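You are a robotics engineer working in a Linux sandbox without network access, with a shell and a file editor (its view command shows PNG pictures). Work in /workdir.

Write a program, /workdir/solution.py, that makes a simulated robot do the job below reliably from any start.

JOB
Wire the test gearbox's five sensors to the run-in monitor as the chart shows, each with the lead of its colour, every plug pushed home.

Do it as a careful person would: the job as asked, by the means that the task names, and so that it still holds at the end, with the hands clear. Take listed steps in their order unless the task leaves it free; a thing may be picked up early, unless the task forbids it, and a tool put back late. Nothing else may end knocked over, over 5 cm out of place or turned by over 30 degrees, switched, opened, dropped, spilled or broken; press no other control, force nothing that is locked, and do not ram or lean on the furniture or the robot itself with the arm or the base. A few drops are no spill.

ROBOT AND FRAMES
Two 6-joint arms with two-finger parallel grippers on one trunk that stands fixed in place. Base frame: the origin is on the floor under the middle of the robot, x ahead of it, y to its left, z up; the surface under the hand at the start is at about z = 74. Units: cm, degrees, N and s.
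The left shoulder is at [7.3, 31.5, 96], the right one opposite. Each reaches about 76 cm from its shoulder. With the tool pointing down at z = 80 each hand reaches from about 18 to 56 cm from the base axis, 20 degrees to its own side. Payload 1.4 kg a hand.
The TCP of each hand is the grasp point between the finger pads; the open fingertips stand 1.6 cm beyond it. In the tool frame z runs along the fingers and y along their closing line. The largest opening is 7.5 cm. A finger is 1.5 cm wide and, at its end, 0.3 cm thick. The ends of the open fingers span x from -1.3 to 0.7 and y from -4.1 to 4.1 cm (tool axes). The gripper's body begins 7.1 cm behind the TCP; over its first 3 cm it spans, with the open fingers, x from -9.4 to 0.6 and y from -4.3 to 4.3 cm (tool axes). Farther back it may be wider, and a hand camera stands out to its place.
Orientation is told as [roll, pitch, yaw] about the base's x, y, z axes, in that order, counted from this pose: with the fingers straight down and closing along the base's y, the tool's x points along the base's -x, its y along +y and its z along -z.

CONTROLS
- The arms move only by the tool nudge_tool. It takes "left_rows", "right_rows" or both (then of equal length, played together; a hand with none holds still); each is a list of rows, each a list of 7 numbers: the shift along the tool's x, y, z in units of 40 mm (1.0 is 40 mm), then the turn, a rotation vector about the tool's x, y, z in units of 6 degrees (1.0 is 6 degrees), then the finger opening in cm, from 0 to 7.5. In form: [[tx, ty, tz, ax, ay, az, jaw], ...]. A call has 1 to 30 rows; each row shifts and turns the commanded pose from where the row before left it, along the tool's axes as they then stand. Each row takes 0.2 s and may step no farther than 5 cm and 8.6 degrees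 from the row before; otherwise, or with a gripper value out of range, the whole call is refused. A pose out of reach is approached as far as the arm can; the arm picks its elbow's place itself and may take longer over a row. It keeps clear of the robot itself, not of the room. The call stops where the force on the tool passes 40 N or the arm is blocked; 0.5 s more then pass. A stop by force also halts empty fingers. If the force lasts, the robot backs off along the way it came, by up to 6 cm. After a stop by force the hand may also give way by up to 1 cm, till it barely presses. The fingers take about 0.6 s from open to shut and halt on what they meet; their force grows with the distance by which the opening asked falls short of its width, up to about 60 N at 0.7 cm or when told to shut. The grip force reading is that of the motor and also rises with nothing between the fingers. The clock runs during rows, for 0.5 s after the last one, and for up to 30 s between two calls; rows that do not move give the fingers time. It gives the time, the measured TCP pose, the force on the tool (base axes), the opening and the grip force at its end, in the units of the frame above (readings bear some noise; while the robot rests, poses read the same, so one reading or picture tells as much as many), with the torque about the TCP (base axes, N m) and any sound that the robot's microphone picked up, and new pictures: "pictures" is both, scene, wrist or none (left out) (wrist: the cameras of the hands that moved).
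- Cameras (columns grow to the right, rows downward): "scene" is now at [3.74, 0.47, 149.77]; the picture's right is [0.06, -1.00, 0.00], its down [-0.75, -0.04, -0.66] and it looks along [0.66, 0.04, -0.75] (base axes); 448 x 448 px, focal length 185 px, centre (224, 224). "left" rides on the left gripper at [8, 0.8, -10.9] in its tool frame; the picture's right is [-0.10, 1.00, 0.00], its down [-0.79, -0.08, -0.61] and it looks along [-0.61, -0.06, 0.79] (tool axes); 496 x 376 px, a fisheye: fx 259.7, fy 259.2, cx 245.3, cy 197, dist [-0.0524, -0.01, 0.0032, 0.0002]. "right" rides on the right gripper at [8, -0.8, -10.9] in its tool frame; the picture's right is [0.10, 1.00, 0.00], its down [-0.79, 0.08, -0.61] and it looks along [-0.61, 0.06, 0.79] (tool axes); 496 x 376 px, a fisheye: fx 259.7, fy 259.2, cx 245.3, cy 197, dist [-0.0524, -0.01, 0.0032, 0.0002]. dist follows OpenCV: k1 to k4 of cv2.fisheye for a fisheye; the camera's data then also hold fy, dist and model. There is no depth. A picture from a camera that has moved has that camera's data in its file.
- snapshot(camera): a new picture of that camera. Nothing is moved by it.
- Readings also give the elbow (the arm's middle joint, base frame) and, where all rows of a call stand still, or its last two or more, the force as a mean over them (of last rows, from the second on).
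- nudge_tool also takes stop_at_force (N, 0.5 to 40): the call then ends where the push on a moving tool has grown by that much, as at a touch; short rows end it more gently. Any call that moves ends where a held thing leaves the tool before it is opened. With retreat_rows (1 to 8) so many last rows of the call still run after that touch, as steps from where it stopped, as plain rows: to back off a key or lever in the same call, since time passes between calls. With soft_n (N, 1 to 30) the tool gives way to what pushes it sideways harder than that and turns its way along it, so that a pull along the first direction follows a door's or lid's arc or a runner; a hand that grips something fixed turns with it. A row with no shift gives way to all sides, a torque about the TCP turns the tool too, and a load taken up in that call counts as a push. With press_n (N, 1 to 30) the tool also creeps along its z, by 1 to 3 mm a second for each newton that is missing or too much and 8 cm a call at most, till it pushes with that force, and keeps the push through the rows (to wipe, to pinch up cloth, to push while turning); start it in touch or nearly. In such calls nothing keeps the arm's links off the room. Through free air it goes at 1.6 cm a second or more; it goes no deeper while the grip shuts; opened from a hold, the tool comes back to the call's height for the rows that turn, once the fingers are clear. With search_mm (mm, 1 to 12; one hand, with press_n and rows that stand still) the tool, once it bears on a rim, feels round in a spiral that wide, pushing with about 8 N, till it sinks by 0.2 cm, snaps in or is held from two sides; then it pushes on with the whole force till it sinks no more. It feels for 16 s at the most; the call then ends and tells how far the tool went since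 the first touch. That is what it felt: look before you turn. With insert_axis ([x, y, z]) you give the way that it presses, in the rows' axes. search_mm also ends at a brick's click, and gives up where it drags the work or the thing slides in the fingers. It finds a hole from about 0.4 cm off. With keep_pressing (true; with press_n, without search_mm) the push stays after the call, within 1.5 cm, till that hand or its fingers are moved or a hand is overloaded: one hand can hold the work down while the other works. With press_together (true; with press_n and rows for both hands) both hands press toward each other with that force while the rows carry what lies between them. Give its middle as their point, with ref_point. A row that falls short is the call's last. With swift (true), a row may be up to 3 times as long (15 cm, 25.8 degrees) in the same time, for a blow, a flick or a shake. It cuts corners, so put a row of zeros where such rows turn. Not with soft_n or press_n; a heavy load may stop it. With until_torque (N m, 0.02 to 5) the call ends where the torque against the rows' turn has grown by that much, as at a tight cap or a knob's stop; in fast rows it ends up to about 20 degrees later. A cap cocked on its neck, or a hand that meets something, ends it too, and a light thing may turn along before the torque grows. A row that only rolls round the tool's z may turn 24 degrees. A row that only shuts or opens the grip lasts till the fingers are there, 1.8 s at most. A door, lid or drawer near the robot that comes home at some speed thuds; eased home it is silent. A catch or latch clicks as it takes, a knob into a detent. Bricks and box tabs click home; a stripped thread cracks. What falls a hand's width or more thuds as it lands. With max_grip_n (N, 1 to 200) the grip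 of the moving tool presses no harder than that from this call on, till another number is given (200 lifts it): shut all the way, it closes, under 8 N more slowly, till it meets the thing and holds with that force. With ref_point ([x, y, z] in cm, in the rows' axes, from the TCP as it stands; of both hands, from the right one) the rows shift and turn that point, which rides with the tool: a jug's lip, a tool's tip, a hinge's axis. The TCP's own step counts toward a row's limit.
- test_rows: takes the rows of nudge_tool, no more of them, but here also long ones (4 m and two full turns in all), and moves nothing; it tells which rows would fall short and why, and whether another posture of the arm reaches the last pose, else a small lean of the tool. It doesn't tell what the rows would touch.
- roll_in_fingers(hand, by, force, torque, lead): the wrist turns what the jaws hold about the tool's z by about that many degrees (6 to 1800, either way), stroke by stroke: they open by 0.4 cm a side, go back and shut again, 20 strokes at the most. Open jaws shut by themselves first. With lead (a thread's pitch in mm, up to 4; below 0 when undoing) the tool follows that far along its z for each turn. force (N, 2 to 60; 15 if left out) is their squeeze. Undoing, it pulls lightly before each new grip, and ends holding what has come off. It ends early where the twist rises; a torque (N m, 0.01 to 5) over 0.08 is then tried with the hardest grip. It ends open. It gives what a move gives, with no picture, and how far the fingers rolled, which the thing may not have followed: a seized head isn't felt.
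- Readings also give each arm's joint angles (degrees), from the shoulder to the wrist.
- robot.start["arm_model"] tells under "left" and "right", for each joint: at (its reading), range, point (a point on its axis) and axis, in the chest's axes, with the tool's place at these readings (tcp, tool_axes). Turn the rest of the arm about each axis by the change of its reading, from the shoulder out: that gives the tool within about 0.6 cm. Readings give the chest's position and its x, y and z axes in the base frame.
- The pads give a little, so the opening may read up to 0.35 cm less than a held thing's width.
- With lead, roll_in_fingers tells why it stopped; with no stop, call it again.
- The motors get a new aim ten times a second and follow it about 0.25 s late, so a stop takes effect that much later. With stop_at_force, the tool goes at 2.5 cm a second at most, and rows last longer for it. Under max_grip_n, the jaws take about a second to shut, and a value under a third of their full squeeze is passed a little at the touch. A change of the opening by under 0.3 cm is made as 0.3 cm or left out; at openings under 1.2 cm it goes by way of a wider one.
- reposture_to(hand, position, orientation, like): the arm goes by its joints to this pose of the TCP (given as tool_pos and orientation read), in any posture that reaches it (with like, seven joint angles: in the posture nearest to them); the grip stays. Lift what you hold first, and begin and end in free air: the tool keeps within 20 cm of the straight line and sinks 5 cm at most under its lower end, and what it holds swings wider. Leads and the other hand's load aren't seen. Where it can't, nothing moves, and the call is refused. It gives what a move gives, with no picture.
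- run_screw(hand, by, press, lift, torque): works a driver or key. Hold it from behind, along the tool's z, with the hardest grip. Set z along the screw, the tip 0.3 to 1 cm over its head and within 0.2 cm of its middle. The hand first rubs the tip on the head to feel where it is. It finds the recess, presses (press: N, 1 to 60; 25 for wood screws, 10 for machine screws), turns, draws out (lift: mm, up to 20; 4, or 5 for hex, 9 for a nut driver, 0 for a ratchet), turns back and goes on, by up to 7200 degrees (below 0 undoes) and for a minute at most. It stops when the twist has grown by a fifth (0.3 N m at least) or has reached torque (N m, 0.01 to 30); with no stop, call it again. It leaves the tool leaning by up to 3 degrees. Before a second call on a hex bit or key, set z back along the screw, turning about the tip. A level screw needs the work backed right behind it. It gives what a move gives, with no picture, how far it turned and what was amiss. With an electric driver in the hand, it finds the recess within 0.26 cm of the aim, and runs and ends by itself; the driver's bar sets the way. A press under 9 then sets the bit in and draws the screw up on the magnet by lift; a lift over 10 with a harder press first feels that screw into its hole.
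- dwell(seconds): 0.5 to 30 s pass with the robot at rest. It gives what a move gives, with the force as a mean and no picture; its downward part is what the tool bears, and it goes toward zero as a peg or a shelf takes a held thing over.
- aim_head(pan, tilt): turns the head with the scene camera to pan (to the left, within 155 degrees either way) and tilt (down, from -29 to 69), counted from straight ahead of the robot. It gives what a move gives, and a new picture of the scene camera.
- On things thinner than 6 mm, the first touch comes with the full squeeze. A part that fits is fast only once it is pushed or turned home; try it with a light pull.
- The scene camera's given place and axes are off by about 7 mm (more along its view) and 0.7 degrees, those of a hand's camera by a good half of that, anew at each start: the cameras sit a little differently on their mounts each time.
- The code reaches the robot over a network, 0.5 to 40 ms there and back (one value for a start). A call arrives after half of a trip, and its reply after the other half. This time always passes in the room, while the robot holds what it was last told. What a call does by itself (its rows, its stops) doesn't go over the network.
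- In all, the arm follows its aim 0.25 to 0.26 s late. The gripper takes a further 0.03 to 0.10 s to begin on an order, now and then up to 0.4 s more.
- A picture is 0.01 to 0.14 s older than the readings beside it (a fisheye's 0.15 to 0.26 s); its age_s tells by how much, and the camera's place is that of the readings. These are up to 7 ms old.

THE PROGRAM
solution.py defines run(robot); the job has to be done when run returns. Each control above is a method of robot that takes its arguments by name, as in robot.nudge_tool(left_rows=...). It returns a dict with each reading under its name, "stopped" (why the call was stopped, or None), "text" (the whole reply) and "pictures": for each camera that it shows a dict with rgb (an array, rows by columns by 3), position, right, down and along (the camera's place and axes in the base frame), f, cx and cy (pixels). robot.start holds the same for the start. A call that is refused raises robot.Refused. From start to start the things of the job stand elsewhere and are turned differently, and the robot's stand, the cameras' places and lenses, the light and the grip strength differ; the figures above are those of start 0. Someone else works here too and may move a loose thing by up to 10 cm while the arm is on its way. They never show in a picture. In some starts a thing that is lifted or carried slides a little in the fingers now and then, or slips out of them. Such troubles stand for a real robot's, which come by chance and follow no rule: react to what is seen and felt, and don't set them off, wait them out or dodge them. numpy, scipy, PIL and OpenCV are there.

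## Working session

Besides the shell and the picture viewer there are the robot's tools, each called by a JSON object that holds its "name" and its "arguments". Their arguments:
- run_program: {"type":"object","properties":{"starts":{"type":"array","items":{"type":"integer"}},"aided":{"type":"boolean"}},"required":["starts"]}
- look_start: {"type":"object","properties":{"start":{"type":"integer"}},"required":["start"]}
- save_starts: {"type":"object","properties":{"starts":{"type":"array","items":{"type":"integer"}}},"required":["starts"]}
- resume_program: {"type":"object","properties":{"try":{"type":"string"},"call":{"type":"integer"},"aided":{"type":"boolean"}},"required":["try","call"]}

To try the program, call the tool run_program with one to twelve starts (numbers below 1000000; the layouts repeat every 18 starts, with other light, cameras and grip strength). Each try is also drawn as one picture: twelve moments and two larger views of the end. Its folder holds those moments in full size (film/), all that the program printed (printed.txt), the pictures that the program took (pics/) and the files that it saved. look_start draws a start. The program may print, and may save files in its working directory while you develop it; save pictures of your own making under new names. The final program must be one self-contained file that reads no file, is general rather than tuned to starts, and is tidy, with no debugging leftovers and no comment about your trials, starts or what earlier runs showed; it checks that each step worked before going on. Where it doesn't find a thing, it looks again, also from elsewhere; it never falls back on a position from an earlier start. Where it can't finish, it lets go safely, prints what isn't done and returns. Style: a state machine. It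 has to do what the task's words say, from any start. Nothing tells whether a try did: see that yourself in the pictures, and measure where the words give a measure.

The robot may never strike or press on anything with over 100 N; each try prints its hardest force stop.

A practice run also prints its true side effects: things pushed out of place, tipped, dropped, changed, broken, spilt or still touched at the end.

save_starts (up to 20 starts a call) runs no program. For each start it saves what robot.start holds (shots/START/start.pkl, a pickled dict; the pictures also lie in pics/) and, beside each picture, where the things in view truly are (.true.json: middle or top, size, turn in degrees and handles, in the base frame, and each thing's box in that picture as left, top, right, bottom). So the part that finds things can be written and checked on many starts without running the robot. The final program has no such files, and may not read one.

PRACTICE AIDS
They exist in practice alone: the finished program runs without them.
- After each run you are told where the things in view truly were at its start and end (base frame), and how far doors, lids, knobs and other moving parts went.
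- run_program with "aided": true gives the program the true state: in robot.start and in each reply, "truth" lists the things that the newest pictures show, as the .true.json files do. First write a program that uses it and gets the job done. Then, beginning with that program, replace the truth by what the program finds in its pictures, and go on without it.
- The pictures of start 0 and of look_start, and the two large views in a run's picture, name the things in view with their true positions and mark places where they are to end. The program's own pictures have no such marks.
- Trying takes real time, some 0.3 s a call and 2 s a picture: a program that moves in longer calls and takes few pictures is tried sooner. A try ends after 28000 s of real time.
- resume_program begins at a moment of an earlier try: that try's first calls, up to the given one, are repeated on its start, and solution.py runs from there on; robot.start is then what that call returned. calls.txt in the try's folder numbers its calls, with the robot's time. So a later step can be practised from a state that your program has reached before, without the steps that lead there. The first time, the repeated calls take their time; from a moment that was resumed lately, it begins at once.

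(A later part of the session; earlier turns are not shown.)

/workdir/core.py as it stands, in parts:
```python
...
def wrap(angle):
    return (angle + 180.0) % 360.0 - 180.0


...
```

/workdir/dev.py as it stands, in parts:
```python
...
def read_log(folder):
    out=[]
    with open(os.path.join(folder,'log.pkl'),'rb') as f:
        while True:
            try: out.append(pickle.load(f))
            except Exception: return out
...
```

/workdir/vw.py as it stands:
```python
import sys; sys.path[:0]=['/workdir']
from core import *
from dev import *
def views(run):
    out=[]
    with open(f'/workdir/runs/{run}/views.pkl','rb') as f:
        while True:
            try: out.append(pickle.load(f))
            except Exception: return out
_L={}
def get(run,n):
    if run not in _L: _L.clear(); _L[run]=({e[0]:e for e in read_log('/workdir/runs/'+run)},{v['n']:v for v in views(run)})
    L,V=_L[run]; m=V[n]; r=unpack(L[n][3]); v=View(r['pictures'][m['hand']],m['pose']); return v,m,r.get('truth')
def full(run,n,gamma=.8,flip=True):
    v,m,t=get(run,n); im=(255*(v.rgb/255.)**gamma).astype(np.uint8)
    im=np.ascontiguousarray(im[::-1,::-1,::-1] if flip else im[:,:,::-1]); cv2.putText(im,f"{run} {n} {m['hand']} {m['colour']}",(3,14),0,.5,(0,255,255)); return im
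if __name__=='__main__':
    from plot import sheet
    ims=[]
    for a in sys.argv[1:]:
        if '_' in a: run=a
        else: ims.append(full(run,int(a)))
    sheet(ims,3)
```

{"name": "run_program", "arguments": {"starts": [21,22,25,26,29,31,24,28,18,19,20,23], "aided": true}}

```text
start 21: the program ran to its end; ended at 2082 s after 901 calls; force stops 0; side effects: none; picture: runs/043_start21/film.png
truly, at the start (base frame, cm): yellow lead middle [49.0, -31.2, 80.9]; yellow plug middle [35.9, -34.3, 74.7], turned -66.0 degrees; yellow plug middle [37.8, -38.7, 74.7], turned -66.0 degrees; red lead middle [53.1, 35.0, 74.4]; red plug middle [38.1, 44.3, 74.7], turned -115.0 degrees; red plug middle [35.4, 40.1, 74.7], turned -111.0 degrees; blue lead middle [56.3, -44.3, 74.3]; blue plug middle [38.6, -47.8, 74.7], turned -71.0 degrees; blue plug middle [40.1, -52.4, 74.7], turned -71.0 degrees; green lead middle [64.4, 36.9, 74.4]; green plug middle [46.4, 36.9, 74.8], turned -88.0 degrees; green plug middle [47.0, 32.2, 74.7], turned -86.0 degrees; white lead middle [64.8, 44.0, 74.4]; white plug middle [49.7, 52.5, 74.7], turned -110.0 degrees; white plug middle [46.6, 48.4, 74.7], turned -110.0 degrees
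truly, at the end (base frame, cm): yellow lead middle [34.8, 2.1, 75.3]; yellow plug middle [48.0, -18.4, 79.0], turned 91.0 degrees; yellow plug middle [48.0, 22.8, 79.0], turned 90.0 degrees; red lead middle [35.9, 2.7, 76.2]; red plug middle [48.0, -13.2, 79.0], turned -114.0 degrees; red plug middle [48.0, 17.6, 79.0], turned -90.0 degrees; blue lead middle [33.1, -6.0, 76.9]; blue plug middle [48.0, 12.2, 79.0], turned -90.0 degrees; blue plug middle [48.0, -23.6, 79.0], turned -90.0 degrees; green lead middle [31.5, 2.1, 75.5]; green plug middle [48.0, 6.6, 79.0], turned 43.0 degrees; green plug middle [48.0, -8.0, 79.0], turned 90.0 degrees; white lead middle [36.1, -18.7, 75.4]; white plug middle [48.0, 1.0, 79.0], turned 90.0 degrees; white plug middle [39.9, -42.5, 75.1], turned 127.0 degrees
234 white, unplug: the fingers did not get the plug
502 white, take_plug: the fingers shut to 1.97 cm, so not on the plug alone
517 white, take_plug: the fingers shut to 1.95 cm, so not on the plug alone
901 Not done: the white lead is not home in CH 5
901 END None 9 {'yellow': 1, 'red': 2, 'blue': 1, 'green': 2, 'white': 20, None: 0} 901 calls 2650 s 105 cpu

start 22: the program ran to its end; ended at 1522 s after 653 calls; force stops 1, the hardest at 40 N; side effects: none; picture: runs/043_start22/film.png
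truly, at the start (base frame, cm): yellow lead middle [57.2, -25.5, 74.3]; yellow plug middle [39.0, -27.1, 74.7], turned -61.0 degrees; yellow plug middle [41.4, -31.3, 74.7], turned -61.0 degrees; red lead middle [62.3, 51.5, 74.3]; red plug middle [44.6, 54.8, 74.7], turned -93.0 degrees; red plug middle [44.3, 50.0, 74.7], turned -93.0 degrees; blue lead middle [56.7, -42.1, 74.3]; blue plug middle [38.7, -42.7, 74.7], turned -80.0 degrees; blue plug middle [39.5, -47.4, 74.7], turned -80.0 degrees; green lead middle [57.4, 42.3, 74.3]; green plug middle [39.9, 44.5, 74.7], turned -97.0 degrees; green plug middle [39.3, 39.8, 74.7], turned -97.0 degrees; white lead middle [53.9, 60.7, 74.3]; white plug middle [36.1, 63.6, 74.7], turned -92.0 degrees; white plug middle [35.9, 58.8, 74.7], turned -92.0 degrees
truly, at the end (base frame, cm): yellow lead middle [36.4, 12.9, 77.1]; yellow plug middle [48.0, -8.4, 79.0], turned -90.0 degrees; yellow plug middle [48.0, 32.8, 79.0], turned 90.0 degrees; red lead middle [33.3, 13.9, 76.1]; red plug middle [48.0, -3.2, 79.0], turned -90.0 degrees; red plug middle [48.0, 27.6, 79.0], turned 77.0 degrees; blue lead middle [33.4, 5.1, 76.3]; blue plug middle [48.0, 22.2, 79.0], turned -90.0 degrees; blue plug middle [48.0, -13.6, 79.0], turned -90.0 degrees; green lead middle [31.7, 11.4, 76.3]; green plug middle [48.0, 16.6, 79.0], turned 178.0 degrees; green plug middle [48.0, 2.0, 79.0], turned 90.0 degrees; white lead middle [34.7, -3.6, 76.9]; white plug middle [48.0, 11.0, 79.0], turned -90.0 degrees; white plug middle [48.0, -18.8, 79.0], turned 92.0 degrees
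615 white, push: stopped in row 24 (left hand): the force on the tool passed its limit at 40 N (the readings are f
653 All five leads are wired as the chart shows.
653 END None 10 {'yellow': 2, 'red': 1, 'blue': 6, 'green': 1, 'white': 2, None: 0} 653 calls 2049 s 77 cpu

start 25: the program ran to its end; ended at 1509 s after 639 calls; force stops 0; side effects: none; picture: runs/043_start25/film.png
truly, at the start (base frame, cm): yellow lead middle [59.7, -31.7, 74.4]; yellow plug middle [41.5, -31.0, 74.7], turned -73.0 degrees; yellow plug middle [42.9, -35.6, 74.7], turned -73.0 degrees; red lead middle [54.2, 52.8, 74.3]; red plug middle [36.3, 50.2, 74.7], turned -74.0 degrees; red plug middle [37.6, 45.6, 74.7], turned -74.0 degrees; blue lead middle [54.6, -36.6, 74.3]; blue plug middle [39.0, -45.7, 74.7], turned -52.0 degrees; blue plug middle [42.0, -49.5, 74.7], turned -52.0 degrees; green lead middle [53.1, 35.9, 74.8]; green plug middle [35.8, 38.3, 74.7], turned -97.0 degrees; green plug middle [35.2, 33.5, 74.7], turned -97.0 degrees; white lead middle [65.5, 41.5, 74.3]; white plug middle [48.4, 47.3, 74.8], turned -101.0 degrees; white plug middle [47.4, 42.6, 74.7], turned -101.0 degrees
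truly, at the end (base frame, cm): yellow lead middle [35.8, 6.0, 75.9]; yellow plug middle [48.0, 27.8, 79.0], turned 90.0 degrees; yellow plug middle [48.0, -13.4, 79.0], turned -83.0 degrees; red lead middle [35.3, 7.4, 77.1]; red plug middle [48.0, -8.2, 79.0], turned -121.0 degrees; red plug middle [48.0, 22.6, 79.0], turned 90.0 degrees; blue lead middle [33.2, -0.2, 76.1]; blue plug middle [48.0, -18.6, 79.0], turned 106.0 degrees; blue plug middle [48.0, 17.2, 79.0], turned 90.0 degrees; green lead middle [31.4, 6.8, 77.4]; green plug middle [48.0, 11.6, 79.0], turned -57.0 degrees; green plug middle [48.0, -3.0, 79.0], turned 90.0 degrees; white lead middle [32.8, -7.6, 76.4]; white plug middle [48.0, 6.0, 79.0], turned -114.0 degrees; white plug middle [48.0, -23.8, 79.0], turned -160.0 degrees
347 white, check_seat: the plug is not in its socket
639 All five leads are wired as the chart shows.
639 END None 10 {'yellow': 1, 'red': 1, 'blue': 0, 'green': 2, 'white': 3, None: 0} 639 calls 2050 s 67 cpu

start 26: the program ran to its end; ended at 1525 s after 663 calls; force stops 1, the hardest at 40 N; side effects: none; picture: runs/043_start26/film.png
truly, at the start (base frame, cm): yellow lead middle [50.4, -30.2, 74.3]; yellow plug middle [33.1, -26.7, 74.7], turned -64.0 degrees; yellow plug middle [35.3, -31.0, 74.7], turned -64.0 degrees; red lead middle [66.3, 48.5, 74.4]; red plug middle [48.6, 50.6, 74.7], turned -88.0 degrees; red plug middle [48.8, 45.8, 74.7], turned -88.0 degrees; blue lead middle [51.0, -46.9, 74.3]; blue plug middle [35.3, -38.0, 74.7], turned -112.0 degrees; blue plug middle [33.5, -42.5, 74.7], turned -112.0 degrees; green lead middle [57.4, 40.6, 74.3]; green plug middle [39.5, 39.1, 74.7], turned -78.0 degrees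; green plug middle [40.5, 34.4, 74.7], turned -78.0 degrees; white lead middle [53.7, 53.8, 74.3]; white plug middle [38.0, 55.0, 74.7], turned -114.0 degrees; white plug middle [36.0, 50.6, 74.7], turned -114.0 degrees
truly, at the end (base frame, cm): yellow lead middle [41.4, 7.4, 77.6]; yellow plug middle [48.0, 27.8, 79.0], turned -90.0 degrees; yellow plug middle [48.0, -13.4, 79.0], turned 90.0 degrees; red lead middle [32.8, 8.7, 77.2]; red plug middle [48.0, -8.2, 79.0], turned -90.0 degrees; red plug middle [48.0, 22.6, 79.0], turned 90.0 degrees; blue lead middle [33.7, -1.3, 76.3]; blue plug middle [48.0, 17.2, 79.0], turned 90.0 degrees; blue plug middle [48.0, -18.6, 79.0], turned -90.0 degrees; green lead middle [31.3, 5.9, 76.1]; green plug middle [48.0, 11.6, 79.0], turned -90.0 degrees; green plug middle [48.0, -3.0, 79.0], turned 90.0 degrees; white lead middle [35.6, -9.4, 76.8]; white plug middle [48.0, 6.0, 79.0], turned 90.0 degrees; white plug middle [48.0, -23.8, 79.0], turned 90.0 degrees
219 white, aim: the plug slipped out
271 white, aim: the pin does not find its hole
316 white, push: stopped in row 23 (left hand): the force on the tool passed its limit at 40 N (the readings are f
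561 red, aim: the plug sits askew in the fingers
663 All five leads are wired as the chart shows.
663 END None 10 {'yellow': 2, 'red': 3, 'blue': 1, 'green': 1, 'white': 5, None: 0} 663 calls 2103 s 67 cpu

start 29: the program ran to its end; ended at 2293 s after 980 calls; force stops 1, the hardest at 40 N; side effects: none; picture: runs/043_start29/film.png
truly, at the start (base frame, cm): yellow lead middle [56.5, -35.5, 74.3]; yellow plug middle [38.5, -33.7, 74.7], turned -88.0 degrees; yellow plug middle [38.7, -38.5, 74.7], turned -88.0 degrees; red lead middle [50.9, 46.9, 74.3]; red plug middle [33.7, 51.1, 74.7], turned -96.0 degrees; red plug middle [32.6, 46.3, 74.7], turned -95.0 degrees; blue lead middle [56.7, -52.9, 74.3]; blue plug middle [40.6, -44.8, 74.7], turned -109.0 degrees; blue plug middle [39.1, -49.3, 74.7], turned -109.0 degrees; green lead middle [51.2, 36.2, 74.3]; green plug middle [33.6, 36.0, 74.7], turned -90.0 degrees; green plug middle [33.6, 31.2, 74.7], turned -90.0 degrees; white lead middle [65.1, 50.1, 74.3]; white plug middle [48.3, 57.7, 74.7], turned -109.0 degrees; white plug middle [48.2, 54.4, 74.7], turned -109.0 degrees
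truly, at the end (base frame, cm): yellow lead middle [32.5, 5.2, 76.0]; yellow plug middle [48.0, -13.4, 79.0], turned -90.0 degrees; yellow plug middle [34.9, 28.9, 74.9], turned -130.0 degrees; red lead middle [35.7, 7.6, 77.4]; red plug middle [48.0, -8.2, 79.0], turned -79.0 degrees; red plug middle [48.0, 22.6, 79.0], turned 90.0 degrees; blue lead middle [33.4, -1.1, 77.1]; blue plug middle [48.0, 17.2, 79.0], turned 90.0 degrees; blue plug middle [48.0, -18.6, 79.0], turned -90.0 degrees; green lead middle [31.4, 6.5, 75.1]; green plug middle [48.0, 11.6, 79.0], turned -139.0 degrees; green plug middle [48.0, -3.0, 79.0], turned -90.0 degrees; white lead middle [32.7, -9.8, 75.8]; white plug middle [48.0, -23.8, 79.0], turned 90.0 degrees; white plug middle [48.0, 6.0, 79.0], turned 32.0 degrees
108 white, push: stopped in row 26 (left hand): the force on the tool passed its limit at 40 N (the readings are f
230 green, take_plug: the fingers shut to 1.87 cm, so not on the plug alone
980 Not done: the yellow lead is not home in SPEED
980 END None 9 {'yellow': 20, 'red': 1, 'blue': 1, 'green': 3, 'white': 1, None: 0} 980 calls 2893 s 90 cpu

start 31: the program ran to its end; ended at 1524 s after 641 calls; force stops 2, the hardest at 40 N; side effects: none; picture: runs/043_start31/film.png
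truly, at the start (base frame, cm): yellow lead middle [54.0, -37.7, 74.3]; yellow plug middle [36.3, -34.0, 74.7], turned -94.0 degrees; yellow plug middle [36.0, -38.8, 74.7], turned -94.0 degrees; red lead middle [62.9, 47.8, 74.3]; red plug middle [45.3, 51.7, 74.7], turned -95.0 degrees; red plug middle [44.9, 46.9, 74.7], turned -95.0 degrees; blue lead middle [55.8, -47.5, 74.3]; blue plug middle [37.7, -47.5, 74.7], turned -82.0 degrees; blue plug middle [38.4, -52.3, 74.7], turned -82.0 degrees; green lead middle [61.9, 37.4, 74.3]; green plug middle [44.4, 40.1, 74.7], turned -98.0 degrees; green plug middle [43.7, 35.3, 74.7], turned -98.0 degrees; white lead middle [52.3, 55.4, 74.3]; white plug middle [34.4, 58.2, 74.7], turned -91.0 degrees; white plug middle [34.3, 53.4, 74.7], turned -91.0 degrees
truly, at the end (base frame, cm): yellow lead middle [36.3, 6.2, 75.9]; yellow plug middle [48.0, 27.8, 79.0], turned 90.0 degrees; yellow plug middle [48.0, -13.4, 79.0], turned 70.0 degrees; red lead middle [34.8, 7.3, 76.8]; red plug middle [48.0, -8.2, 79.0], turned -99.0 degrees; red plug middle [48.0, 22.6, 79.0], turned 90.0 degrees; blue lead middle [36.7, -0.2, 78.5]; blue plug middle [48.0, -18.6, 79.0], turned 88.0 degrees; blue plug middle [48.0, 17.2, 79.0], turned -90.0 degrees; green lead middle [31.0, 5.6, 75.9]; green plug middle [48.0, 11.6, 79.0], turned -90.0 degrees; green plug middle [48.0, -3.0, 79.0], turned 90.0 degrees; white lead middle [34.7, -8.3, 76.7]; white plug middle [48.0, 6.0, 79.0], turned -90.0 degrees; white plug middle [48.0, -23.8, 79.0], turned -129.0 degrees
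225 white, push: stopped in row 10 (left hand): the force on the tool passed its limit at 40 N (the readings are f
441 green, push: stopped in row 25 (left hand): the force on the tool passed its limit at 40 N (the readings are f
641 All five leads are wired as the chart shows.
641 END None 10 {'yellow': 1, 'red': 1, 'blue': 4, 'green': 2, 'white': 1, None: 0} 641 calls 2056 s 64 cpu

start 24: the program ran to its end; ended at 2348 s after 1043 calls; force stops 2, the hardest at 40 N; side effects: none; picture: runs/043_start24/film.png
truly, at the start (base frame, cm): yellow lead middle [49.3, -33.5, 74.3]; yellow plug middle [35.8, -21.6, 74.7], turned -124.0 degrees; yellow plug middle [33.1, -25.6, 74.7], turned -124.0 degrees; red lead middle [63.5, 52.0, 74.4]; red plug middle [46.2, 48.9, 74.7], turned -66.0 degrees; red plug middle [46.6, 45.5, 74.7], turned -76.0 degrees; blue lead middle [62.5, -33.7, 74.3]; blue plug middle [47.8, -42.9, 74.7], turned -59.0 degrees; blue plug middle [50.3, -47.0, 74.7], turned -59.0 degrees; green lead middle [55.3, 35.6, 74.3]; green plug middle [40.3, 35.5, 74.7], turned -116.0 degrees; green plug middle [38.2, 31.2, 74.7], turned -116.0 degrees; white lead middle [52.4, 49.5, 74.3]; white plug middle [34.4, 51.4, 74.7], turned -87.0 degrees; white plug middle [34.6, 46.6, 74.7], turned -88.0 degrees
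truly, at the end (base frame, cm): yellow lead middle [32.0, 2.0, 76.6]; yellow plug middle [48.0, -13.4, 79.0], turned -90.0 degrees; yellow plug middle [33.3, 25.2, 74.7], turned 131.0 degrees; red lead middle [35.6, 7.1, 76.6]; red plug middle [48.0, -8.2, 79.0], turned 90.0 degrees; red plug middle [48.0, 22.6, 79.0], turned 90.0 degrees; blue lead middle [35.3, -1.7, 78.1]; blue plug middle [48.0, 17.2, 79.0], turned 91.0 degrees; blue plug middle [48.0, -18.6, 79.0], turned -90.0 degrees; green lead middle [39.1, -1.3, 76.2]; green plug middle [48.0, -3.0, 79.0], turned -90.0 degrees; green plug middle [48.0, 11.6, 79.0], turned -34.0 degrees; white lead middle [35.8, -7.3, 76.8]; white plug middle [48.0, 6.0, 79.0], turned -90.0 degrees; white plug middle [48.0, -23.8, 79.0], turned -90.0 degrees
101 green, push: stopped in row 15 (left hand): the force on the tool passed its limit at 40 N (the readings are f
278 yellow, take_plug: the fingers shut to 0.0 cm, so not on the plug alone
843 white, push: stopped in row 18 (left hand): the force on the tool passed its limit at 40 N (the readings are f
1043 Not done: the yellow lead is not home in SPEED
1043 END None 9 {'yellow': 20, 'red': 1, 'blue': 1, 'green': 7, 'white': 1, None: 0} 1043 calls 2877 s 93 cpu

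start 28: the program ran to its end; ended at 2404 s after 1004 calls; force stops 0; side effects: none; picture: runs/043_start28/film.png
truly, at the start (base frame, cm): yellow lead middle [58.0, -28.0, 74.7]; yellow plug middle [42.4, -22.8, 74.7], turned -77.0 degrees; yellow plug middle [43.5, -27.5, 74.7], turned -77.0 degrees; red lead middle [63.1, 52.7, 74.4]; red plug middle [45.3, 55.9, 74.7], turned -98.0 degrees; red plug middle [45.3, 51.0, 74.7], turned -91.0 degrees; blue lead middle [57.9, -33.3, 74.5]; blue plug middle [41.3, -40.3, 74.7], turned -59.0 degrees; blue plug middle [43.7, -44.4, 74.7], turned -60.0 degrees; green lead middle [56.0, 42.2, 74.3]; green plug middle [41.2, 38.5, 74.7], turned -96.0 degrees; green plug middle [41.7, 33.1, 74.7], turned -92.0 degrees; white lead middle [54.3, 55.9, 74.3]; white plug middle [36.6, 59.8, 74.7], turned -94.0 degrees; white plug middle [36.4, 54.9, 74.7], turned -94.0 degrees
truly, at the end (base frame, cm): yellow lead middle [37.9, 11.3, 77.0]; yellow plug middle [48.0, 32.8, 79.0], turned -90.0 degrees; yellow plug middle [48.0, -8.4, 79.0], turned 90.0 degrees; red lead middle [33.2, 14.0, 76.3]; red plug middle [47.9, -3.2, 79.0], turned -90.0 degrees; red plug middle [48.0, 27.6, 79.0], turned 91.0 degrees; blue lead middle [40.6, -3.0, 75.2]; blue plug middle [36.7, 11.2, 75.7], turned -67.0 degrees; blue plug middle [40.3, -21.9, 75.3], turned -3.0 degrees; green lead middle [33.6, 11.2, 75.9]; green plug middle [48.0, 2.0, 79.0], turned 90.0 degrees; green plug middle [48.0, 16.6, 79.0], turned -90.0 degrees; white lead middle [35.1, -3.5, 77.5]; white plug middle [48.0, 11.0, 79.0], turned -90.0 degrees; white plug middle [48.0, -18.8, 79.0], turned 89.0 degrees
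297 blue, take_plug: no clear way for the hand
321 blue, take_plug: the fingers shut to 0.0 cm, so not on the plug alone
443 blue, aim: the pin does not find its hole
537 green, aim: the pin does not find its hole
646 yellow, take_plug: the fingers shut to 0.0 cm, so not on the plug alone
656 yellow, take_plug: the plug cannot be gripped as it lies
1004 Not done: the blue lead is not home in LAYSHAFT; the blue lead is not home in CH 4
1004 END None 8 {'yellow': 4, 'red': 1, 'blue': 20, 'green': 3, 'white': 3, None: 0} 1004 calls 3108 s 91 cpu

start 18: the program ran to its end; ended at 1480 s after 628 calls; force stops 1, the hardest at 40 N; side effects: none; picture: runs/043_start18/film.png
truly, at the start (base frame, cm): yellow lead middle [55.6, -32.2, 74.3]; yellow plug middle [37.6, -28.8, 74.7], turned -81.0 degrees; yellow plug middle [38.4, -33.5, 74.7], turned -81.0 degrees; red lead middle [65.4, 47.9, 74.3]; red plug middle [47.8, 51.6, 74.7], turned -94.0 degrees; red plug middle [47.4, 46.8, 74.7], turned -94.0 degrees; blue lead middle [52.2, -49.5, 74.3]; blue plug middle [35.9, -41.8, 74.7], turned -108.0 degrees; blue plug middle [34.4, -46.4, 74.7], turned -108.0 degrees; green lead middle [52.2, 36.1, 74.3]; green plug middle [35.5, 40.1, 74.7], turned -109.0 degrees; green plug middle [33.9, 35.6, 74.7], turned -109.0 degrees; white lead middle [54.3, 56.7, 74.3]; white plug middle [36.5, 59.9, 74.7], turned -92.0 degrees; white plug middle [36.3, 55.1, 74.7], turned -92.0 degrees
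truly, at the end (base frame, cm): yellow lead middle [40.0, 6.7, 75.8]; yellow plug middle [48.0, 27.8, 79.0], turned 90.0 degrees; yellow plug middle [48.0, -13.4, 79.0], turned 90.0 degrees; red lead middle [35.7, 8.2, 76.8]; red plug middle [48.0, 22.6, 79.0], turned -91.0 degrees; red plug middle [48.0, -8.2, 79.0], turned 90.0 degrees; blue lead middle [35.4, 0.1, 76.0]; blue plug middle [48.0, 17.2, 79.0], turned 151.0 degrees; blue plug middle [48.0, -18.6, 79.0], turned -92.0 degrees; green lead middle [31.9, 7.0, 76.9]; green plug middle [48.0, 11.6, 79.0], turned -90.0 degrees; green plug middle [48.0, -3.0, 79.0], turned 90.0 degrees; white lead middle [35.7, -9.6, 75.9]; white plug middle [48.0, 6.0, 79.0], turned 90.0 degrees; white plug middle [48.0, -23.8, 79.0], turned -90.0 degrees
215 white, push: stopped in row 16 (left hand): the force on the tool passed its limit at 40 N (the readings are f
628 All five leads are wired as the chart shows.
628 END None 10 {'yellow': 1, 'red': 5, 'blue': 2, 'green': 1, 'white': 1, None: 0} 628 calls 1968 s 68 cpu

start 19: the program ran to its end; ended at 1434 s after 664 calls; force stops 1, the hardest at 40 N; side effects: none; picture: runs/043_start19/film.png
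truly, at the start (base frame, cm): yellow lead middle [53.6, -40.5, 74.4]; yellow plug middle [38.2, -31.1, 74.7], turned -113.0 degrees; yellow plug middle [36.2, -35.6, 74.7], turned -110.0 degrees; red lead middle [59.6, 42.7, 74.4]; red plug middle [42.9, 50.0, 74.7], turned -108.0 degrees; red plug middle [42.0, 45.3, 74.7], turned -106.0 degrees; blue lead middle [65.0, -46.9, 74.3]; blue plug middle [47.2, -47.5, 74.7], turned -89.0 degrees; blue plug middle [47.6, -51.4, 74.7], turned -81.0 degrees; green lead middle [57.9, 34.9, 75.2]; green plug middle [42.4, 33.5, 74.7], turned -102.0 degrees; green plug middle [41.4, 28.8, 74.7], turned -103.0 degrees; white lead middle [51.8, 47.1, 74.3]; white plug middle [35.2, 54.1, 74.7], turned -105.0 degrees; white plug middle [33.9, 49.5, 74.7], turned -105.0 degrees
truly, at the end (base frame, cm): yellow lead middle [33.8, 2.1, 74.6]; yellow plug middle [43.9, 14.9, 74.7], turned -153.0 degrees; yellow plug middle [41.0, -23.7, 75.0], turned 174.0 degrees; red lead middle [33.4, 9.0, 76.1]; red plug middle [48.0, -8.2, 79.0], turned -90.0 degrees; red plug middle [48.0, 22.6, 79.0], turned 60.0 degrees; blue lead middle [35.0, -0.6, 75.9]; blue plug middle [48.0, 17.2, 79.0], turned -90.0 degrees; blue plug middle [48.0, -18.6, 79.0], turned -89.0 degrees; green lead middle [31.8, 2.3, 75.6]; green plug middle [48.0, 11.6, 79.0], turned -89.0 degrees; green plug middle [48.0, -3.0, 79.0], turned 90.0 degrees; white lead middle [34.0, -11.3, 76.4]; white plug middle [48.0, 6.0, 79.0], turned -90.0 degrees; white plug middle [48.0, -23.8, 79.0], turned -89.0 degrees
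294 yellow, take_plug: the fingers shut to 0.0 cm, so not on the plug alone
306 yellow, take_plug: the hand did not get where it was sent
308 yellow, recover: the hand did not get where it was sent
330 yellow, take_plug: the fingers shut to 0.0 cm, so not on the plug alone
350 yellow, take_plug: the fingers shut to 0.0 cm, so not on the plug alone
370 yellow, take_plug: the fingers shut to 0.15 cm, so not on the plug alone
390 yellow, take_plug: the plug does not lie as it was seen
595 white, push: stopped in row 23 (left hand): the force on the tool passed its limit at 40 N (the readings are f
636 yellow, take_plug: the fingers shut to 0.0 cm, so not on the plug alone
664 Not done: the yellow lead is not home in SPEED; the yellow lead is not home in CH 3
664 END None 8 {'yellow': 20, 'red': 2, 'blue': 1, 'green': 2, 'white': 1, None: 0} 664 calls 1883 s 85 cpu

start 20: the program ran to its end; ended at 1305 s after 553 calls; force stops 1, the hardest at 40 N; side effects: none; picture: runs/043_start20/film.png
truly, at the start (base frame, cm): yellow lead middle [47.7, -24.0, 80.4]; yellow plug middle [34.7, -20.5, 74.7], turned -89.0 degrees; yellow plug middle [34.8, -25.3, 74.7], turned -89.0 degrees; red lead middle [67.6, 47.7, 74.3]; red plug middle [51.0, 52.1, 74.8], turned -101.0 degrees; red plug middle [50.1, 47.4, 74.7], turned -101.0 degrees; blue lead middle [58.4, -34.7, 74.3]; blue plug middle [41.6, -41.3, 74.7], turned -61.0 degrees; blue plug middle [44.0, -45.5, 74.7], turned -61.0 degrees; green lead middle [53.7, 35.9, 74.3]; green plug middle [43.6, 30.8, 74.7], turned -113.0 degrees; green plug middle [41.7, 26.4, 74.7], turned -113.0 degrees; white lead middle [53.2, 54.2, 74.3]; white plug middle [38.3, 57.3, 74.7], turned -125.0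 degrees; white plug middle [35.6, 53.4, 74.7], turned -125.0 degrees
truly, at the end (base frame, cm): yellow lead middle [37.3, 7.3, 76.2]; yellow plug middle [48.0, 27.8, 79.0], turned 178.0 degrees; yellow plug middle [48.0, -13.4, 79.0], turned 90.0 degrees; red lead middle [32.7, 5.8, 75.9]; red plug middle [48.0, -8.2, 79.0], turned 90.0 degrees; red plug middle [48.0, 22.6, 79.0], turned 76.0 degrees; blue lead middle [33.6, -0.8, 76.8]; blue plug middle [48.0, -18.6, 79.0], turned 90.0 degrees; blue plug middle [48.0, 17.2, 79.0], turned -90.0 degrees; green lead middle [35.4, 7.6, 75.7]; green plug middle [48.0, 11.6, 79.0], turned -90.0 degrees; green plug middle [48.0, -3.0, 79.0], turned -160.0 degrees; white lead middle [34.6, -9.7, 76.5]; white plug middle [48.0, -23.8, 79.0], turned -90.0 degrees; white plug middle [48.0, 6.0, 79.0], turned 90.0 degrees
427 white, push: stopped in row 24 (left hand): the force on the tool passed its limit at 40 N (the readings are f
553 All five leads are wired as the chart shows.
553 END None 10 {'yellow': 1, 'red': 1, 'blue': 1, 'green': 4, 'white': 0, None: 0} 553 calls 1780 s 57 cpu

start 23: the program ran to its end; ended at 2305 s after 1036 calls; force stops 1, the hardest at 40 N; side effects: none; picture: runs/043_start23/film.png
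truly, at the start (base frame, cm): yellow lead middle [49.9, -25.3, 81.1]; yellow plug middle [36.6, -24.0, 74.7], turned -84.0 degrees; yellow plug middle [37.2, -28.7, 74.7], turned -84.0 degrees; red lead middle [58.9, 47.5, 74.3]; red plug middle [40.9, 48.4, 74.7], turned -86.0 degrees; red plug middle [41.3, 43.6, 74.7], turned -86.0 degrees; blue lead middle [61.3, -41.9, 74.3]; blue plug middle [43.3, -43.3, 74.7], turned -78.0 degrees; blue plug middle [44.4, -48.0, 74.7], turned -78.0 degrees; green lead middle [48.7, 33.3, 74.3]; green plug middle [38.1, 29.1, 74.7], turned -120.0 degrees; green plug middle [35.7, 24.9, 74.7], turned -120.0 degrees; white lead middle [57.9, 56.2, 74.3]; white plug middle [40.0, 58.8, 74.7], turned -91.0 degrees; white plug middle [40.0, 54.0, 74.7], turned -91.0 degrees
truly, at the end (base frame, cm): yellow lead middle [31.2, 4.7, 75.3]; yellow plug middle [34.3, 31.9, 74.9], turned 23.0 degrees; yellow plug middle [48.0, -13.4, 79.0], turned -79.0 degrees; red lead middle [35.3, 6.6, 77.5]; red plug middle [48.0, 22.6, 79.0], turned -90.0 degrees; red plug middle [48.0, -8.2, 79.0], turned -38.0 degrees; blue lead middle [34.2, -2.6, 77.1]; blue plug middle [48.0, 17.2, 79.0], turned 90.0 degrees; blue plug middle [48.0, -18.6, 79.0], turned -90.0 degrees; green lead middle [33.2, 8.4, 75.4]; green plug middle [48.0, 11.6, 79.0], turned -90.0 degrees; green plug middle [48.0, -3.0, 79.0], turned 103.0 degrees; white lead middle [34.7, -9.8, 75.9]; white plug middle [48.0, 6.0, 79.0], turned -90.0 degrees; white plug middle [48.0, -23.8, 79.0], turned -101.0 degrees
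139 green, take_plug: the plug does not lie as it was seen
156 green, take_plug: the plug does not lie as it was seen
888 white, push: stopped in row 18 (left hand): the force on the tool passed its limit at 40 N (the readings are f
902 white, push_again: stopped in row 2 (right hand): the held thing left the tool; the commanded pose is now the 
1036 Not done: the yellow lead is not home in SPEED
1036 END None 9 {'yellow': 20, 'red': 1, 'blue': 1, 'green': 5, 'white': 2, None: 0} 1036 calls 2866 s 98 cpu
```

```bash
cd /workdir && awk '$1>=555 && $1<=760' runs/043_start29/dev.txt | grep -vE ' (rehearsed|held|at mouth|entered|pushed|drawn|gripping|low|over spot) ?' | cut -c1-170 | head -90
```

```text
562 seat 7 [6,8] 0.06 1.00 1.00  T [48.0, -13.4, 79.0]/-180/90 [34.7, 29.5, 75.0]/-224/90
565 survey -10.00 40.00 {yellow:[<35.0,29.1,74.75,136>]}
568 hover <35.3,28.7,74.75,136> 0.62 0.00 False 45.00 left
568 above <34.8,29.3,74.97,136> -1.41 62.68 1.00
575 gripped 1.37 False False
575 placing <37.0,39.9,74.75,106>
579 set down  T [48.0, -13.4, 79.0]/-180/90 [34.1, 35.1, 75.0]/-192/90
582 survey -10.00 42.00 {yellow:[<34.9,35.6,74.75,169>]}
585 hover <35.5,35.7,74.75,168> 0.57 0.00 False 45.00 left
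585 above <34.5,35.9,75.13,168> -2.61 55.18 0.99
592 gripped 1.40 False False
592 placing <37.0,39.9,74.75,106>
596 set down  T [48.0, -13.4, 79.0]/-180/90 [34.5, 35.0, 75.0]/-194/90
599 survey -10.00 42.00 {yellow:[<35.3,35.4,74.75,167>]}
602 seat 7 [6,8] 0.03 1.00 1.00  T [48.0, -13.4, 79.0]/-180/90 [34.5, 35.0, 75.0]/-194/90
611 spot <37.0,37.9,74.75,83> 7 0.64
613 hung 0.03  T [43.1, 34.7, 145.7]/-173/158 [39.9, 41.7, 84.4]/5/43
616 laid  T [38.8, 14.1, 117.0]/-206/111 [35.5, 31.4, 74.9]/-30/90
632 seat 7 [6,8] 0.00 1.00 1.00  T [48.0, -13.4, 79.0]/-180/90 [34.8, 30.0, 75.0]/-216/90
635 survey -10.01 40.00 {yellow:[<35.2,29.9,74.75,145>]}
638 hover <35.5,29.7,74.75,145> 0.61 0.00 False 45.00 left
638 above <35.1,30.1,74.93,145> -1.88 64.85 0.99
645 gripped 1.37 False False
645 placing <37.0,39.9,74.75,106>
649 set down  T [48.0, -13.4, 79.0]/-180/90 [34.6, 35.5, 75.0]/-196/90
652 survey -10.00 42.00 {yellow:[<35.3,35.9,74.75,166>]}
655 hover <35.8,36.0,74.75,165> 0.57 0.00 False 45.00 left
655 above <34.9,36.3,75.14,165> -2.19 55.95 0.93
661 gripped 1.37 False False
661 placing <37.0,39.9,74.75,106>
665 set down  T [48.0, -13.4, 79.0]/-180/90 [34.8, 35.1, 75.0]/-195/90
668 survey -10.00 42.00 {yellow:[<35.6,35.5,74.75,166>]}
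671 seat 7 [6,8] 0.02 1.00 1.00  T [48.0, -13.4, 79.0]/-180/90 [34.8, 35.1, 75.0]/-195/90
679 spot <37.0,37.9,74.75,83> 7 0.66
681 hung 0.02  T [43.0, 34.9, 145.8]/-173/158 [39.5, 42.0, 84.5]/5/43
684 laid  T [38.7, 14.0, 117.2]/-206/109 [35.0, 31.0, 74.7]/-38/90
700 seat 7 [6,8] 0.03 1.00 1.00  T [48.0, -13.4, 79.0]/-180/90 [33.9, 29.6, 75.0]/-221/90
703 survey -10.00 40.00 {yellow:[<34.2,29.2,74.75,140>]}
706 hover <34.5,28.9,74.75,140> 0.62 0.00 False 45.00 left
706 above <33.2,30.3,75.69,140> -5.10 -6.41 0.80
711 gripped 1.37 False False
711 placing <37.0,39.9,74.75,106>
715 set down  T [48.0, -13.4, 79.0]/-180/90 [35.4, 35.3, 75.0]/-202/90
718 survey -10.00 42.00 {yellow:[<36.2,35.5,74.75,159>]}
721 hover <36.5,35.5,74.75,159> 0.59 0.00 False 45.00 left
721 above <35.7,35.9,75.09,158> -2.57 56.65 1.00
727 gripped 1.40 False False
727 placing <37.0,39.9,74.75,106>
731 set down  T [48.0, -13.4, 79.0]/-180/90 [35.3, 35.7, 75.0]/-199/90
734 survey -10.00 42.00 {yellow:[<36.0,36.0,74.75,162>]}
737 seat 7 [6,8] 0.00 1.00 1.00  T [48.0, -13.4, 79.0]/-180/90 [35.3, 35.7, 75.0]/-199/90
746 spot <37.0,37.9,74.75,83> 7 0.69
748 hung 0.10  T [43.5, 35.3, 145.4]/-172/155 [39.8, 43.1, 84.3]/5/42
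751 laid  T [38.6, 14.2, 116.5]/-206/106 [35.4, 30.3, 74.7]/-23/90
```

```bash
cd /workdir && python ev12.py 043 2>&1 | grep -v '^{' ; python ev12.py 040 2>&1 | grep -v '^{'
```

```text
rev   left front 18 over/laid/final mean [ 0.4  5.   1.1  1.6  1.4 -0. ] sd [2.  2.5 2.  1.9 2.4 2.4] yaw 4.0 22.0
rev   left beside 20 over/laid/final mean [ 2.   4.5  0.7  1.1  0.8 -1.4] sd [3.  2.  3.1 2.5 2.8 1.6] yaw 18.0 18.0
rev   right front 28 over/laid/final mean [ 0.6 -3.3  0.6  1.8 -0.1  3.6] sd [1.9 2.9 2.6 5.6 4.  6.6] yaw 1.0 39.0
rev   right beside 13 over/laid/final mean [ 0.3 -0.9 -2.   5.6 -5.4  9.7] sd [2.5 3.4 3.7 7.7 6.3 8.1] yaw 11.0 42.0
ready left front 40 over/laid/final mean [ 0.7  3.5 -2.2 -4.3 -3.1 -5.5] sd [1.8 2.5 1.9 2.2 2.2 2.6] yaw 8.0 55.0
ready left beside 16 over/laid/final mean [ 2.9  2.6 -2.2 -3.6 -3.6 -5.4] sd [2.3 2.9 2.2 1.4 2.6 1.7] yaw 5.0 42.0
ready right front 18 over/laid/final mean [ 0.6 -4.3 -2.3  4.4 -2.6  7.9] sd [1.8 2.1 1.8 3.  5.1 4.5] yaw -7.0 44.0
ready right beside 8 over/laid/final mean [ 2.3 -3.6 -6.4  1.1 -6.2  7.5] sd [ 1.3  0.6  2.3  2.5  2.5 15.3] yaw -11.0 57.0
rev   left front 18 over/laid/final mean [-0.5  6.   0.3  2.4  1.  -0.1] sd [3.4 4.3 2.9 3.6 3.3 2.7] yaw 4.0 25.0
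rev   left beside 19 over/laid/final mean [ 3.4  5.6 -0.   1.3 -0.4 -1.9] sd [4.6 2.9 3.7 3.3 2.9 2.2] yaw 11.0 30.0
rev   right front 28 over/laid/final mean [ 0.3 -5.2  0.3 -1.3  0.4 -0.2] sd [3.4 5.1 3.5 4.8 3.5 3.6] yaw 5.0 32.0
rev   right beside 5 over/laid/final mean [ 4.5 -8.8 -0.7 -3.1 -1.1 -1.4] sd [7.5 7.1 6.5 5.7 6.4 6.6] yaw -12.0 12.0
ready left front 32 over/laid/final mean [ 1.5  5.4 -2.  -3.6 -2.8 -7.6] sd [2.2 5.2 2.  3.5 3.4 8.6] yaw -14.0 50.0
ready left beside 17 over/laid/final mean [ 2.8  4.9 -2.6 -2.7 -3.  -4. ] sd [2.7 5.3 2.5 2.7 3.4 2.5] yaw -10.0 50.0
ready right front 14 over/laid/final mean [ 1.7 -1.5 -2.1  4.7 -2.2 12.1] sd [ 3.2  7.7  2.6  3.   5.4 12.8] yaw -1.0 46.0
ready right beside 3 over/laid/final mean [ 4.1 -9.3 -3.4  2.3 -2.6  4.5] sd [1.2 2.7 1.6 1.9 2.5 2. ] yaw 31.0 36.0
```

```bash
cd /workdir && python vw.py 043_start29 565 582 635 043_start24 $(grep survey runs/043_start24/dev.txt | tail -3 | cut -d' ' -f1) 043_start21 $(grep survey runs/043_start21/dev.txt | tail -3 | cut -d' ' -f1); for s in 24 23 21; do echo; grep -E ' (spot|placing|survey|set down|laid) ' runs/043_start$s/dev.txt | tail -14 | cut -c1-150; done
```

```text
864 laid  T [32.6, 31.9, 108.6]/-175/77 [57.4, 50.8, 74.7]/-266/90
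867 set down  T [35.0, -4.1, 75.8]/-136/57 [57.3, 47.4, 74.7]/64/90
870 survey 4.00 52.00 {red:[<54.3,48.3,74.75,63>]}
879 spot <51.2,53.1,74.75,53> 1 0.95
885 laid  T [51.7, 49.2, 74.7]/-115/90 [44.0, 35.1, 116.9]/8/113
905 survey 4.00 53.97 {red:[<42.3,48.8,74.75,18>]}
934 survey 1.17 -39.15 {blue:[<54.5,-44.5,74.75,-146>,<51.8,-40.4,74.75,-143>]}
943 spot <40.6,-43.4,74.75,-80> None 0.16
948 laid  T [28.3, -25.4, 108.6]/-170/77 [40.0, -44.5, 74.7]/-63/90
951 set down  T [36.5, 10.1, 76.1]/-266/66 [42.3, -42.6, 74.7]/-247/90
954 survey -10.00 -42.00 {blue:[<44.1,-39.6,74.75,-64>]}
963 spot <55.6,-42.7,74.75,-48> 8 1.37
968 laid  T [52.6, -47.4, 74.9]/-263/90 [44.2, -28.3, 117.0]/-178/110
988 survey 4.00 -42.00 {blue:[<53.8,-44.1,74.75,-75>]}

823 laid  T [56.3, 56.6, 74.7]/-12/90 [32.7, 35.9, 108.8]/-169/77
826 set down  T [56.7, 53.4, 74.7]/-110/90 [35.9, -0.6, 74.9]/23/90
829 survey 4.00 56.00 {white:[<58.2,50.1,74.75,68>]}
839 spot <37.4,51.9,74.75,87> 4 1.26
844 laid  T [39.2, 32.8, 117.1]/-176/116 [36.3, 51.7, 75.0]/-60/86
865 survey -11.00 55.99 {white:[<38.4,48.1,74.75,18>]}
910 survey -5.95 53.18 {red:[<44.6,42.8,74.75,-177>,<44.5,47.5,74.75,-172>]}
918 spot <54.9,51.3,74.75,49> None 0.06
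923 laid  T [57.0, 57.1, 74.7]/-11/90 [33.0, 35.5, 108.7]/-169/78
926 set down  T [57.1, 52.3, 74.7]/-110/90 [36.4, -1.6, 74.8]/-28/80
929 survey 4.00 56.00 {red:[<58.4,49.0,74.75,65>]}
937 spot <50.9,51.5,74.75,56> 1 0.96
943 laid  T [41.8, 36.0, 116.9]/-171/113 [47.7, 46.5, 74.7]/1/90
963 survey 1.00 56.00 {red:[<47.4,44.8,74.75,5>]}

707 spot <50.2,41.9,74.75,58> 5 0.13
712 laid  T [45.5, 37.3, 74.8]/-250/90 [41.7, 23.2, 117.1]/-9/114
733 survey 1.02 49.98 {green:[<45.5,35.3,74.75,109>]}
742 placing <39.2,41.9,74.75,105>
746 set down  T [36.4, 42.7, 74.7]/76/90 [48.0, -8.0, 79.0]/0/90
749 survey -10.00 50.00 {green:[<38.3,41.3,74.75,124>]}
783 survey -6.55 -44.19 {blue:[<40.4,-48.7,74.75,-161>,<43.2,-52.5,74.75,-161>]}
792 spot <37.1,-44.1,74.75,-88> None 0.74
797 laid  T [37.6, -48.9, 74.7]/-213/90 [27.9, -24.9, 108.5]/-168/79
800 set down  T [35.2, -46.2, 74.7]/88/90 [36.5, 11.4, 76.0]/-234/67
803 survey -11.00 -36.00 {blue:[<36.6,-45.0,74.75,-91>]}
813 spot <37.1,-40.1,74.75,-88> 2 1.31
818 laid  T [38.9, -17.7, 116.7]/-160/110 [33.4, -38.3, 74.7]/55/90
837 survey -11.00 -32.01 {blue:[<35.1,-34.8,74.75,-95>]}
```

View /workdir/v/m.png

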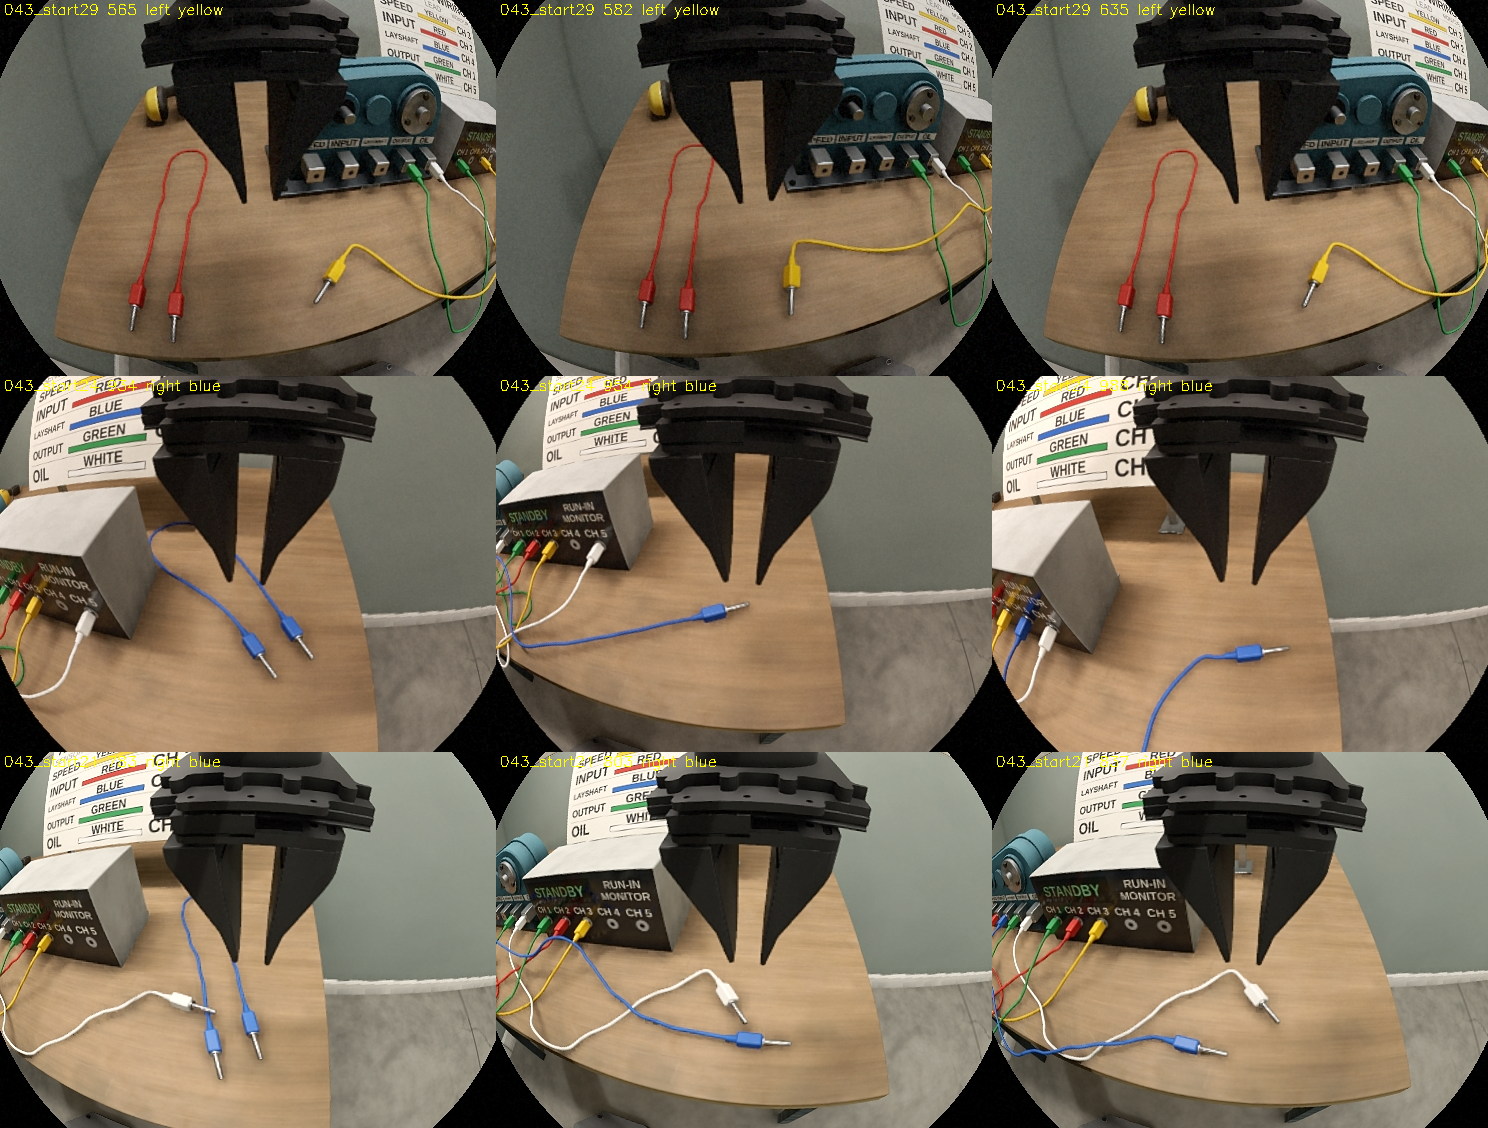

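```bash
cd /workdir && cat > ev14.py <<'E'
import sys; sys.path[:0]=['/workdir']
from dev import *
from core import wrap
import glob,re,pickle
for pre in sys.argv[1:]:
  R=[]
  for run in sorted(glob.glob('runs/%s_start*'%pre)):
    L={e[0]:e[3] for e in read_log('/workdir/'+run)}
    lines=[l.split() for l in open(run+'/dev.txt')]
    def P(n,c): 
        r=L.get(n)
        return [t for t in (r.get('truth') or []) if t['name']==c+' plug'] if isinstance(r,dict) else []
    cnt={}
    for i,w in enumerate(lines):
        if w[1]=='lead': colour=w[2]
        if w[1]=='gripped': fwd=w[3]=='True'
        if w[1]=='seat': fwd=True
        if w[1]=='spot': spot=[float(x) for x in w[2][1:-1].split(',')]; ready=w[3]!='None'
        if w[1]=='over': no=int(w[0])
        if w[1]=='laid':
            o=sorted(P(no,colour),key=lambda t:t['centre'][2])
            h=cnt.get(colour,''); cnt[colour]=h+('F' if fwd else 'R')
            sv=next((v for v in lines[i+1:] if v[1] in('survey','!!')),None); head=np.nan
            if sv and sv[1]=='survey':
                ps=[[float(x) for x in m.split(',')] for m in re.findall(r'<([^>]*)>',' '.join(sv))]
                ps=[p for p in ps if np.hypot(p[0]-spot[0],p[1]-spot[1])<16]
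                if ps: head=wrap(ps[0][3]-spot[3])*np.sign(spot[3])
            if o and o[0]['centre'][2]<100: R.append(dict(run=run[5:],n=no,colour=colour,hist=cnt[colour],tilt=o[0]['tilt'],z=o[0]['centre'][2],head=head,spot=spot,yaw=o[0]['yaw'],t=o[0]))
  pickle.dump(R,open(f'/tmp/kink{pre}.pkl','wb'))
  print(pre)
  for h in sorted({r['hist'] for r in R},key=lambda h:(len(h),h)):
    r=[x for x in R if x['hist']==h]
    if len(r)>=3: print(' ',h,len(r),'tilt',np.percentile([x['tilt'] for x in r],[10,50,90]),'head',np.sort([int(x['head']) for x in r if x['head']==x['head']]))
print(R[0]['t'])
E
python ev14.py 039 040 043
```

```text
039
  F 9 tilt [ 4.2  8.  14. ] head [-57 -19 -17 -12  -9  -1  18]
  R 48 tilt [ 2.7  6.5 19.8] head [-51 -45 -37 -27 -21 -20 -20 -17 -16 -14 -14 -13 -13 -13  -8  -6  -6  -5  -3   0   0   0   2   2   5   7   7   9  10  10  11  11  11  11  12  12  12  12  13  14  15  19  20  26  26  56]
  FF 3 tilt [ 3.   3.  11.8] head [-25 -15  30]
  RF 37 tilt [20.  28.  40.8] head [-75 -71 -70 -67 -57 -49 -43 -42 -41 -27 -18   5   8  14  17  20  22  26  35  35  38  38  41  41  41  42  48  51  51  55  57  94 117]
  RR 7 tilt [ 8.6 10.  17. ] head [-11 -11  10  10  11  19  47]
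  RFF 5 tilt [13.2 46.  53.2] head [-88 -61  29  37]
  RRF 6 tilt [30.5 34.5 38.5] head [-84  57  59  63  64  69]
040
  F 4 tilt [ 5.   5.5 13. ] head [-16 -11  -6  36]
  R 56 tilt [ 3.  7. 24.] head [-64 -53 -48 -40 -35 -27 -25 -24 -24 -12 -12 -11  -7  -6  -6  -5  -5  -4  -1  -1   0   1   1   2   4   5   5   6   8   8   9   9   9  11  11  14  15  15  16  16  16  17  18  22  22  24  25  31  33
  33  34  35  43  47  47  58]
  RF 45 tilt [16.  26.  37.2] head [-105  -79  -77  -75  -73  -72  -71  -69  -58  -55  -53  -52  -51  -44  -42  -41  -34  -27  -24  -16    0    4    7   10   13   13   14   18   19   22   25   31   32   32   38   39   43   46   47
   64   89  107  107]
  RR 8 tilt [ 6.  15.5 25.1] head [-43 -20  -8  11  31  34  54]
  RFF 5 tilt [19.8 26.  36.6] head [46 53 91]
  RRF 5 tilt [28.8 36.  37.2] head [-38   1  39  68  68]
  RRR 3 tilt [ 5.  17.  25.8] head [17 35 68]
043
  R 58 tilt [ 2.   5.  19.3] head [-67 -55 -34 -27 -27 -26 -26 -24 -21 -19 -19 -16 -16 -13 -10 -10 -10  -8  -8  -7  -5  -4  -3  -2   0   3   3   4   4   5   6   6   6   7   8   9  10  10  10  10  11  11  11  11  15  15  15  16  19
  20  21  24  24  26  30  32  36  61]
  RF 44 tilt [23.  31.5 38.7] head [-82 -76 -72 -69 -63 -55 -51 -48 -42 -37 -35   7  12  14  15  15  17  26  27  28  35  36  36  40  40  40  41  46  46  49  51  53  58  58  59  60  61  62 100 114]
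  RR 7 tilt [ 2.6  5.  25.8] head [-2 11 15 22 25 28 59]
  RFF 8 tilt [24.4 34.  40.4] head [-63   4  22  45  53  61  73]
  RRF 4 tilt [40.6 43.  52.4] head [-125   62   70   80]
  RFFF 4 tilt [30.  31.  36.2] head [-77  41  45  58]
  RRFF 3 tilt [35.6 42.  42.8] head [-69  38  65]
  RFFFF 3 tilt [31.2 32.  36. ] head [41 43 61]
  RFFFFF 3 tilt [32.  32.  34.4] head [38 48 63]
  RFFFFFF 3 tilt [30.4 32.  36. ] head [41 54]
{'name': 'yellow plug', 'centre': [40.2, -26.1, 81.4], 'size': [1.5, 1.5, 6.0], 'yaw': 71.0, 'tilt': 6, 'foot_top_z': [78.4, 84.5]}
```

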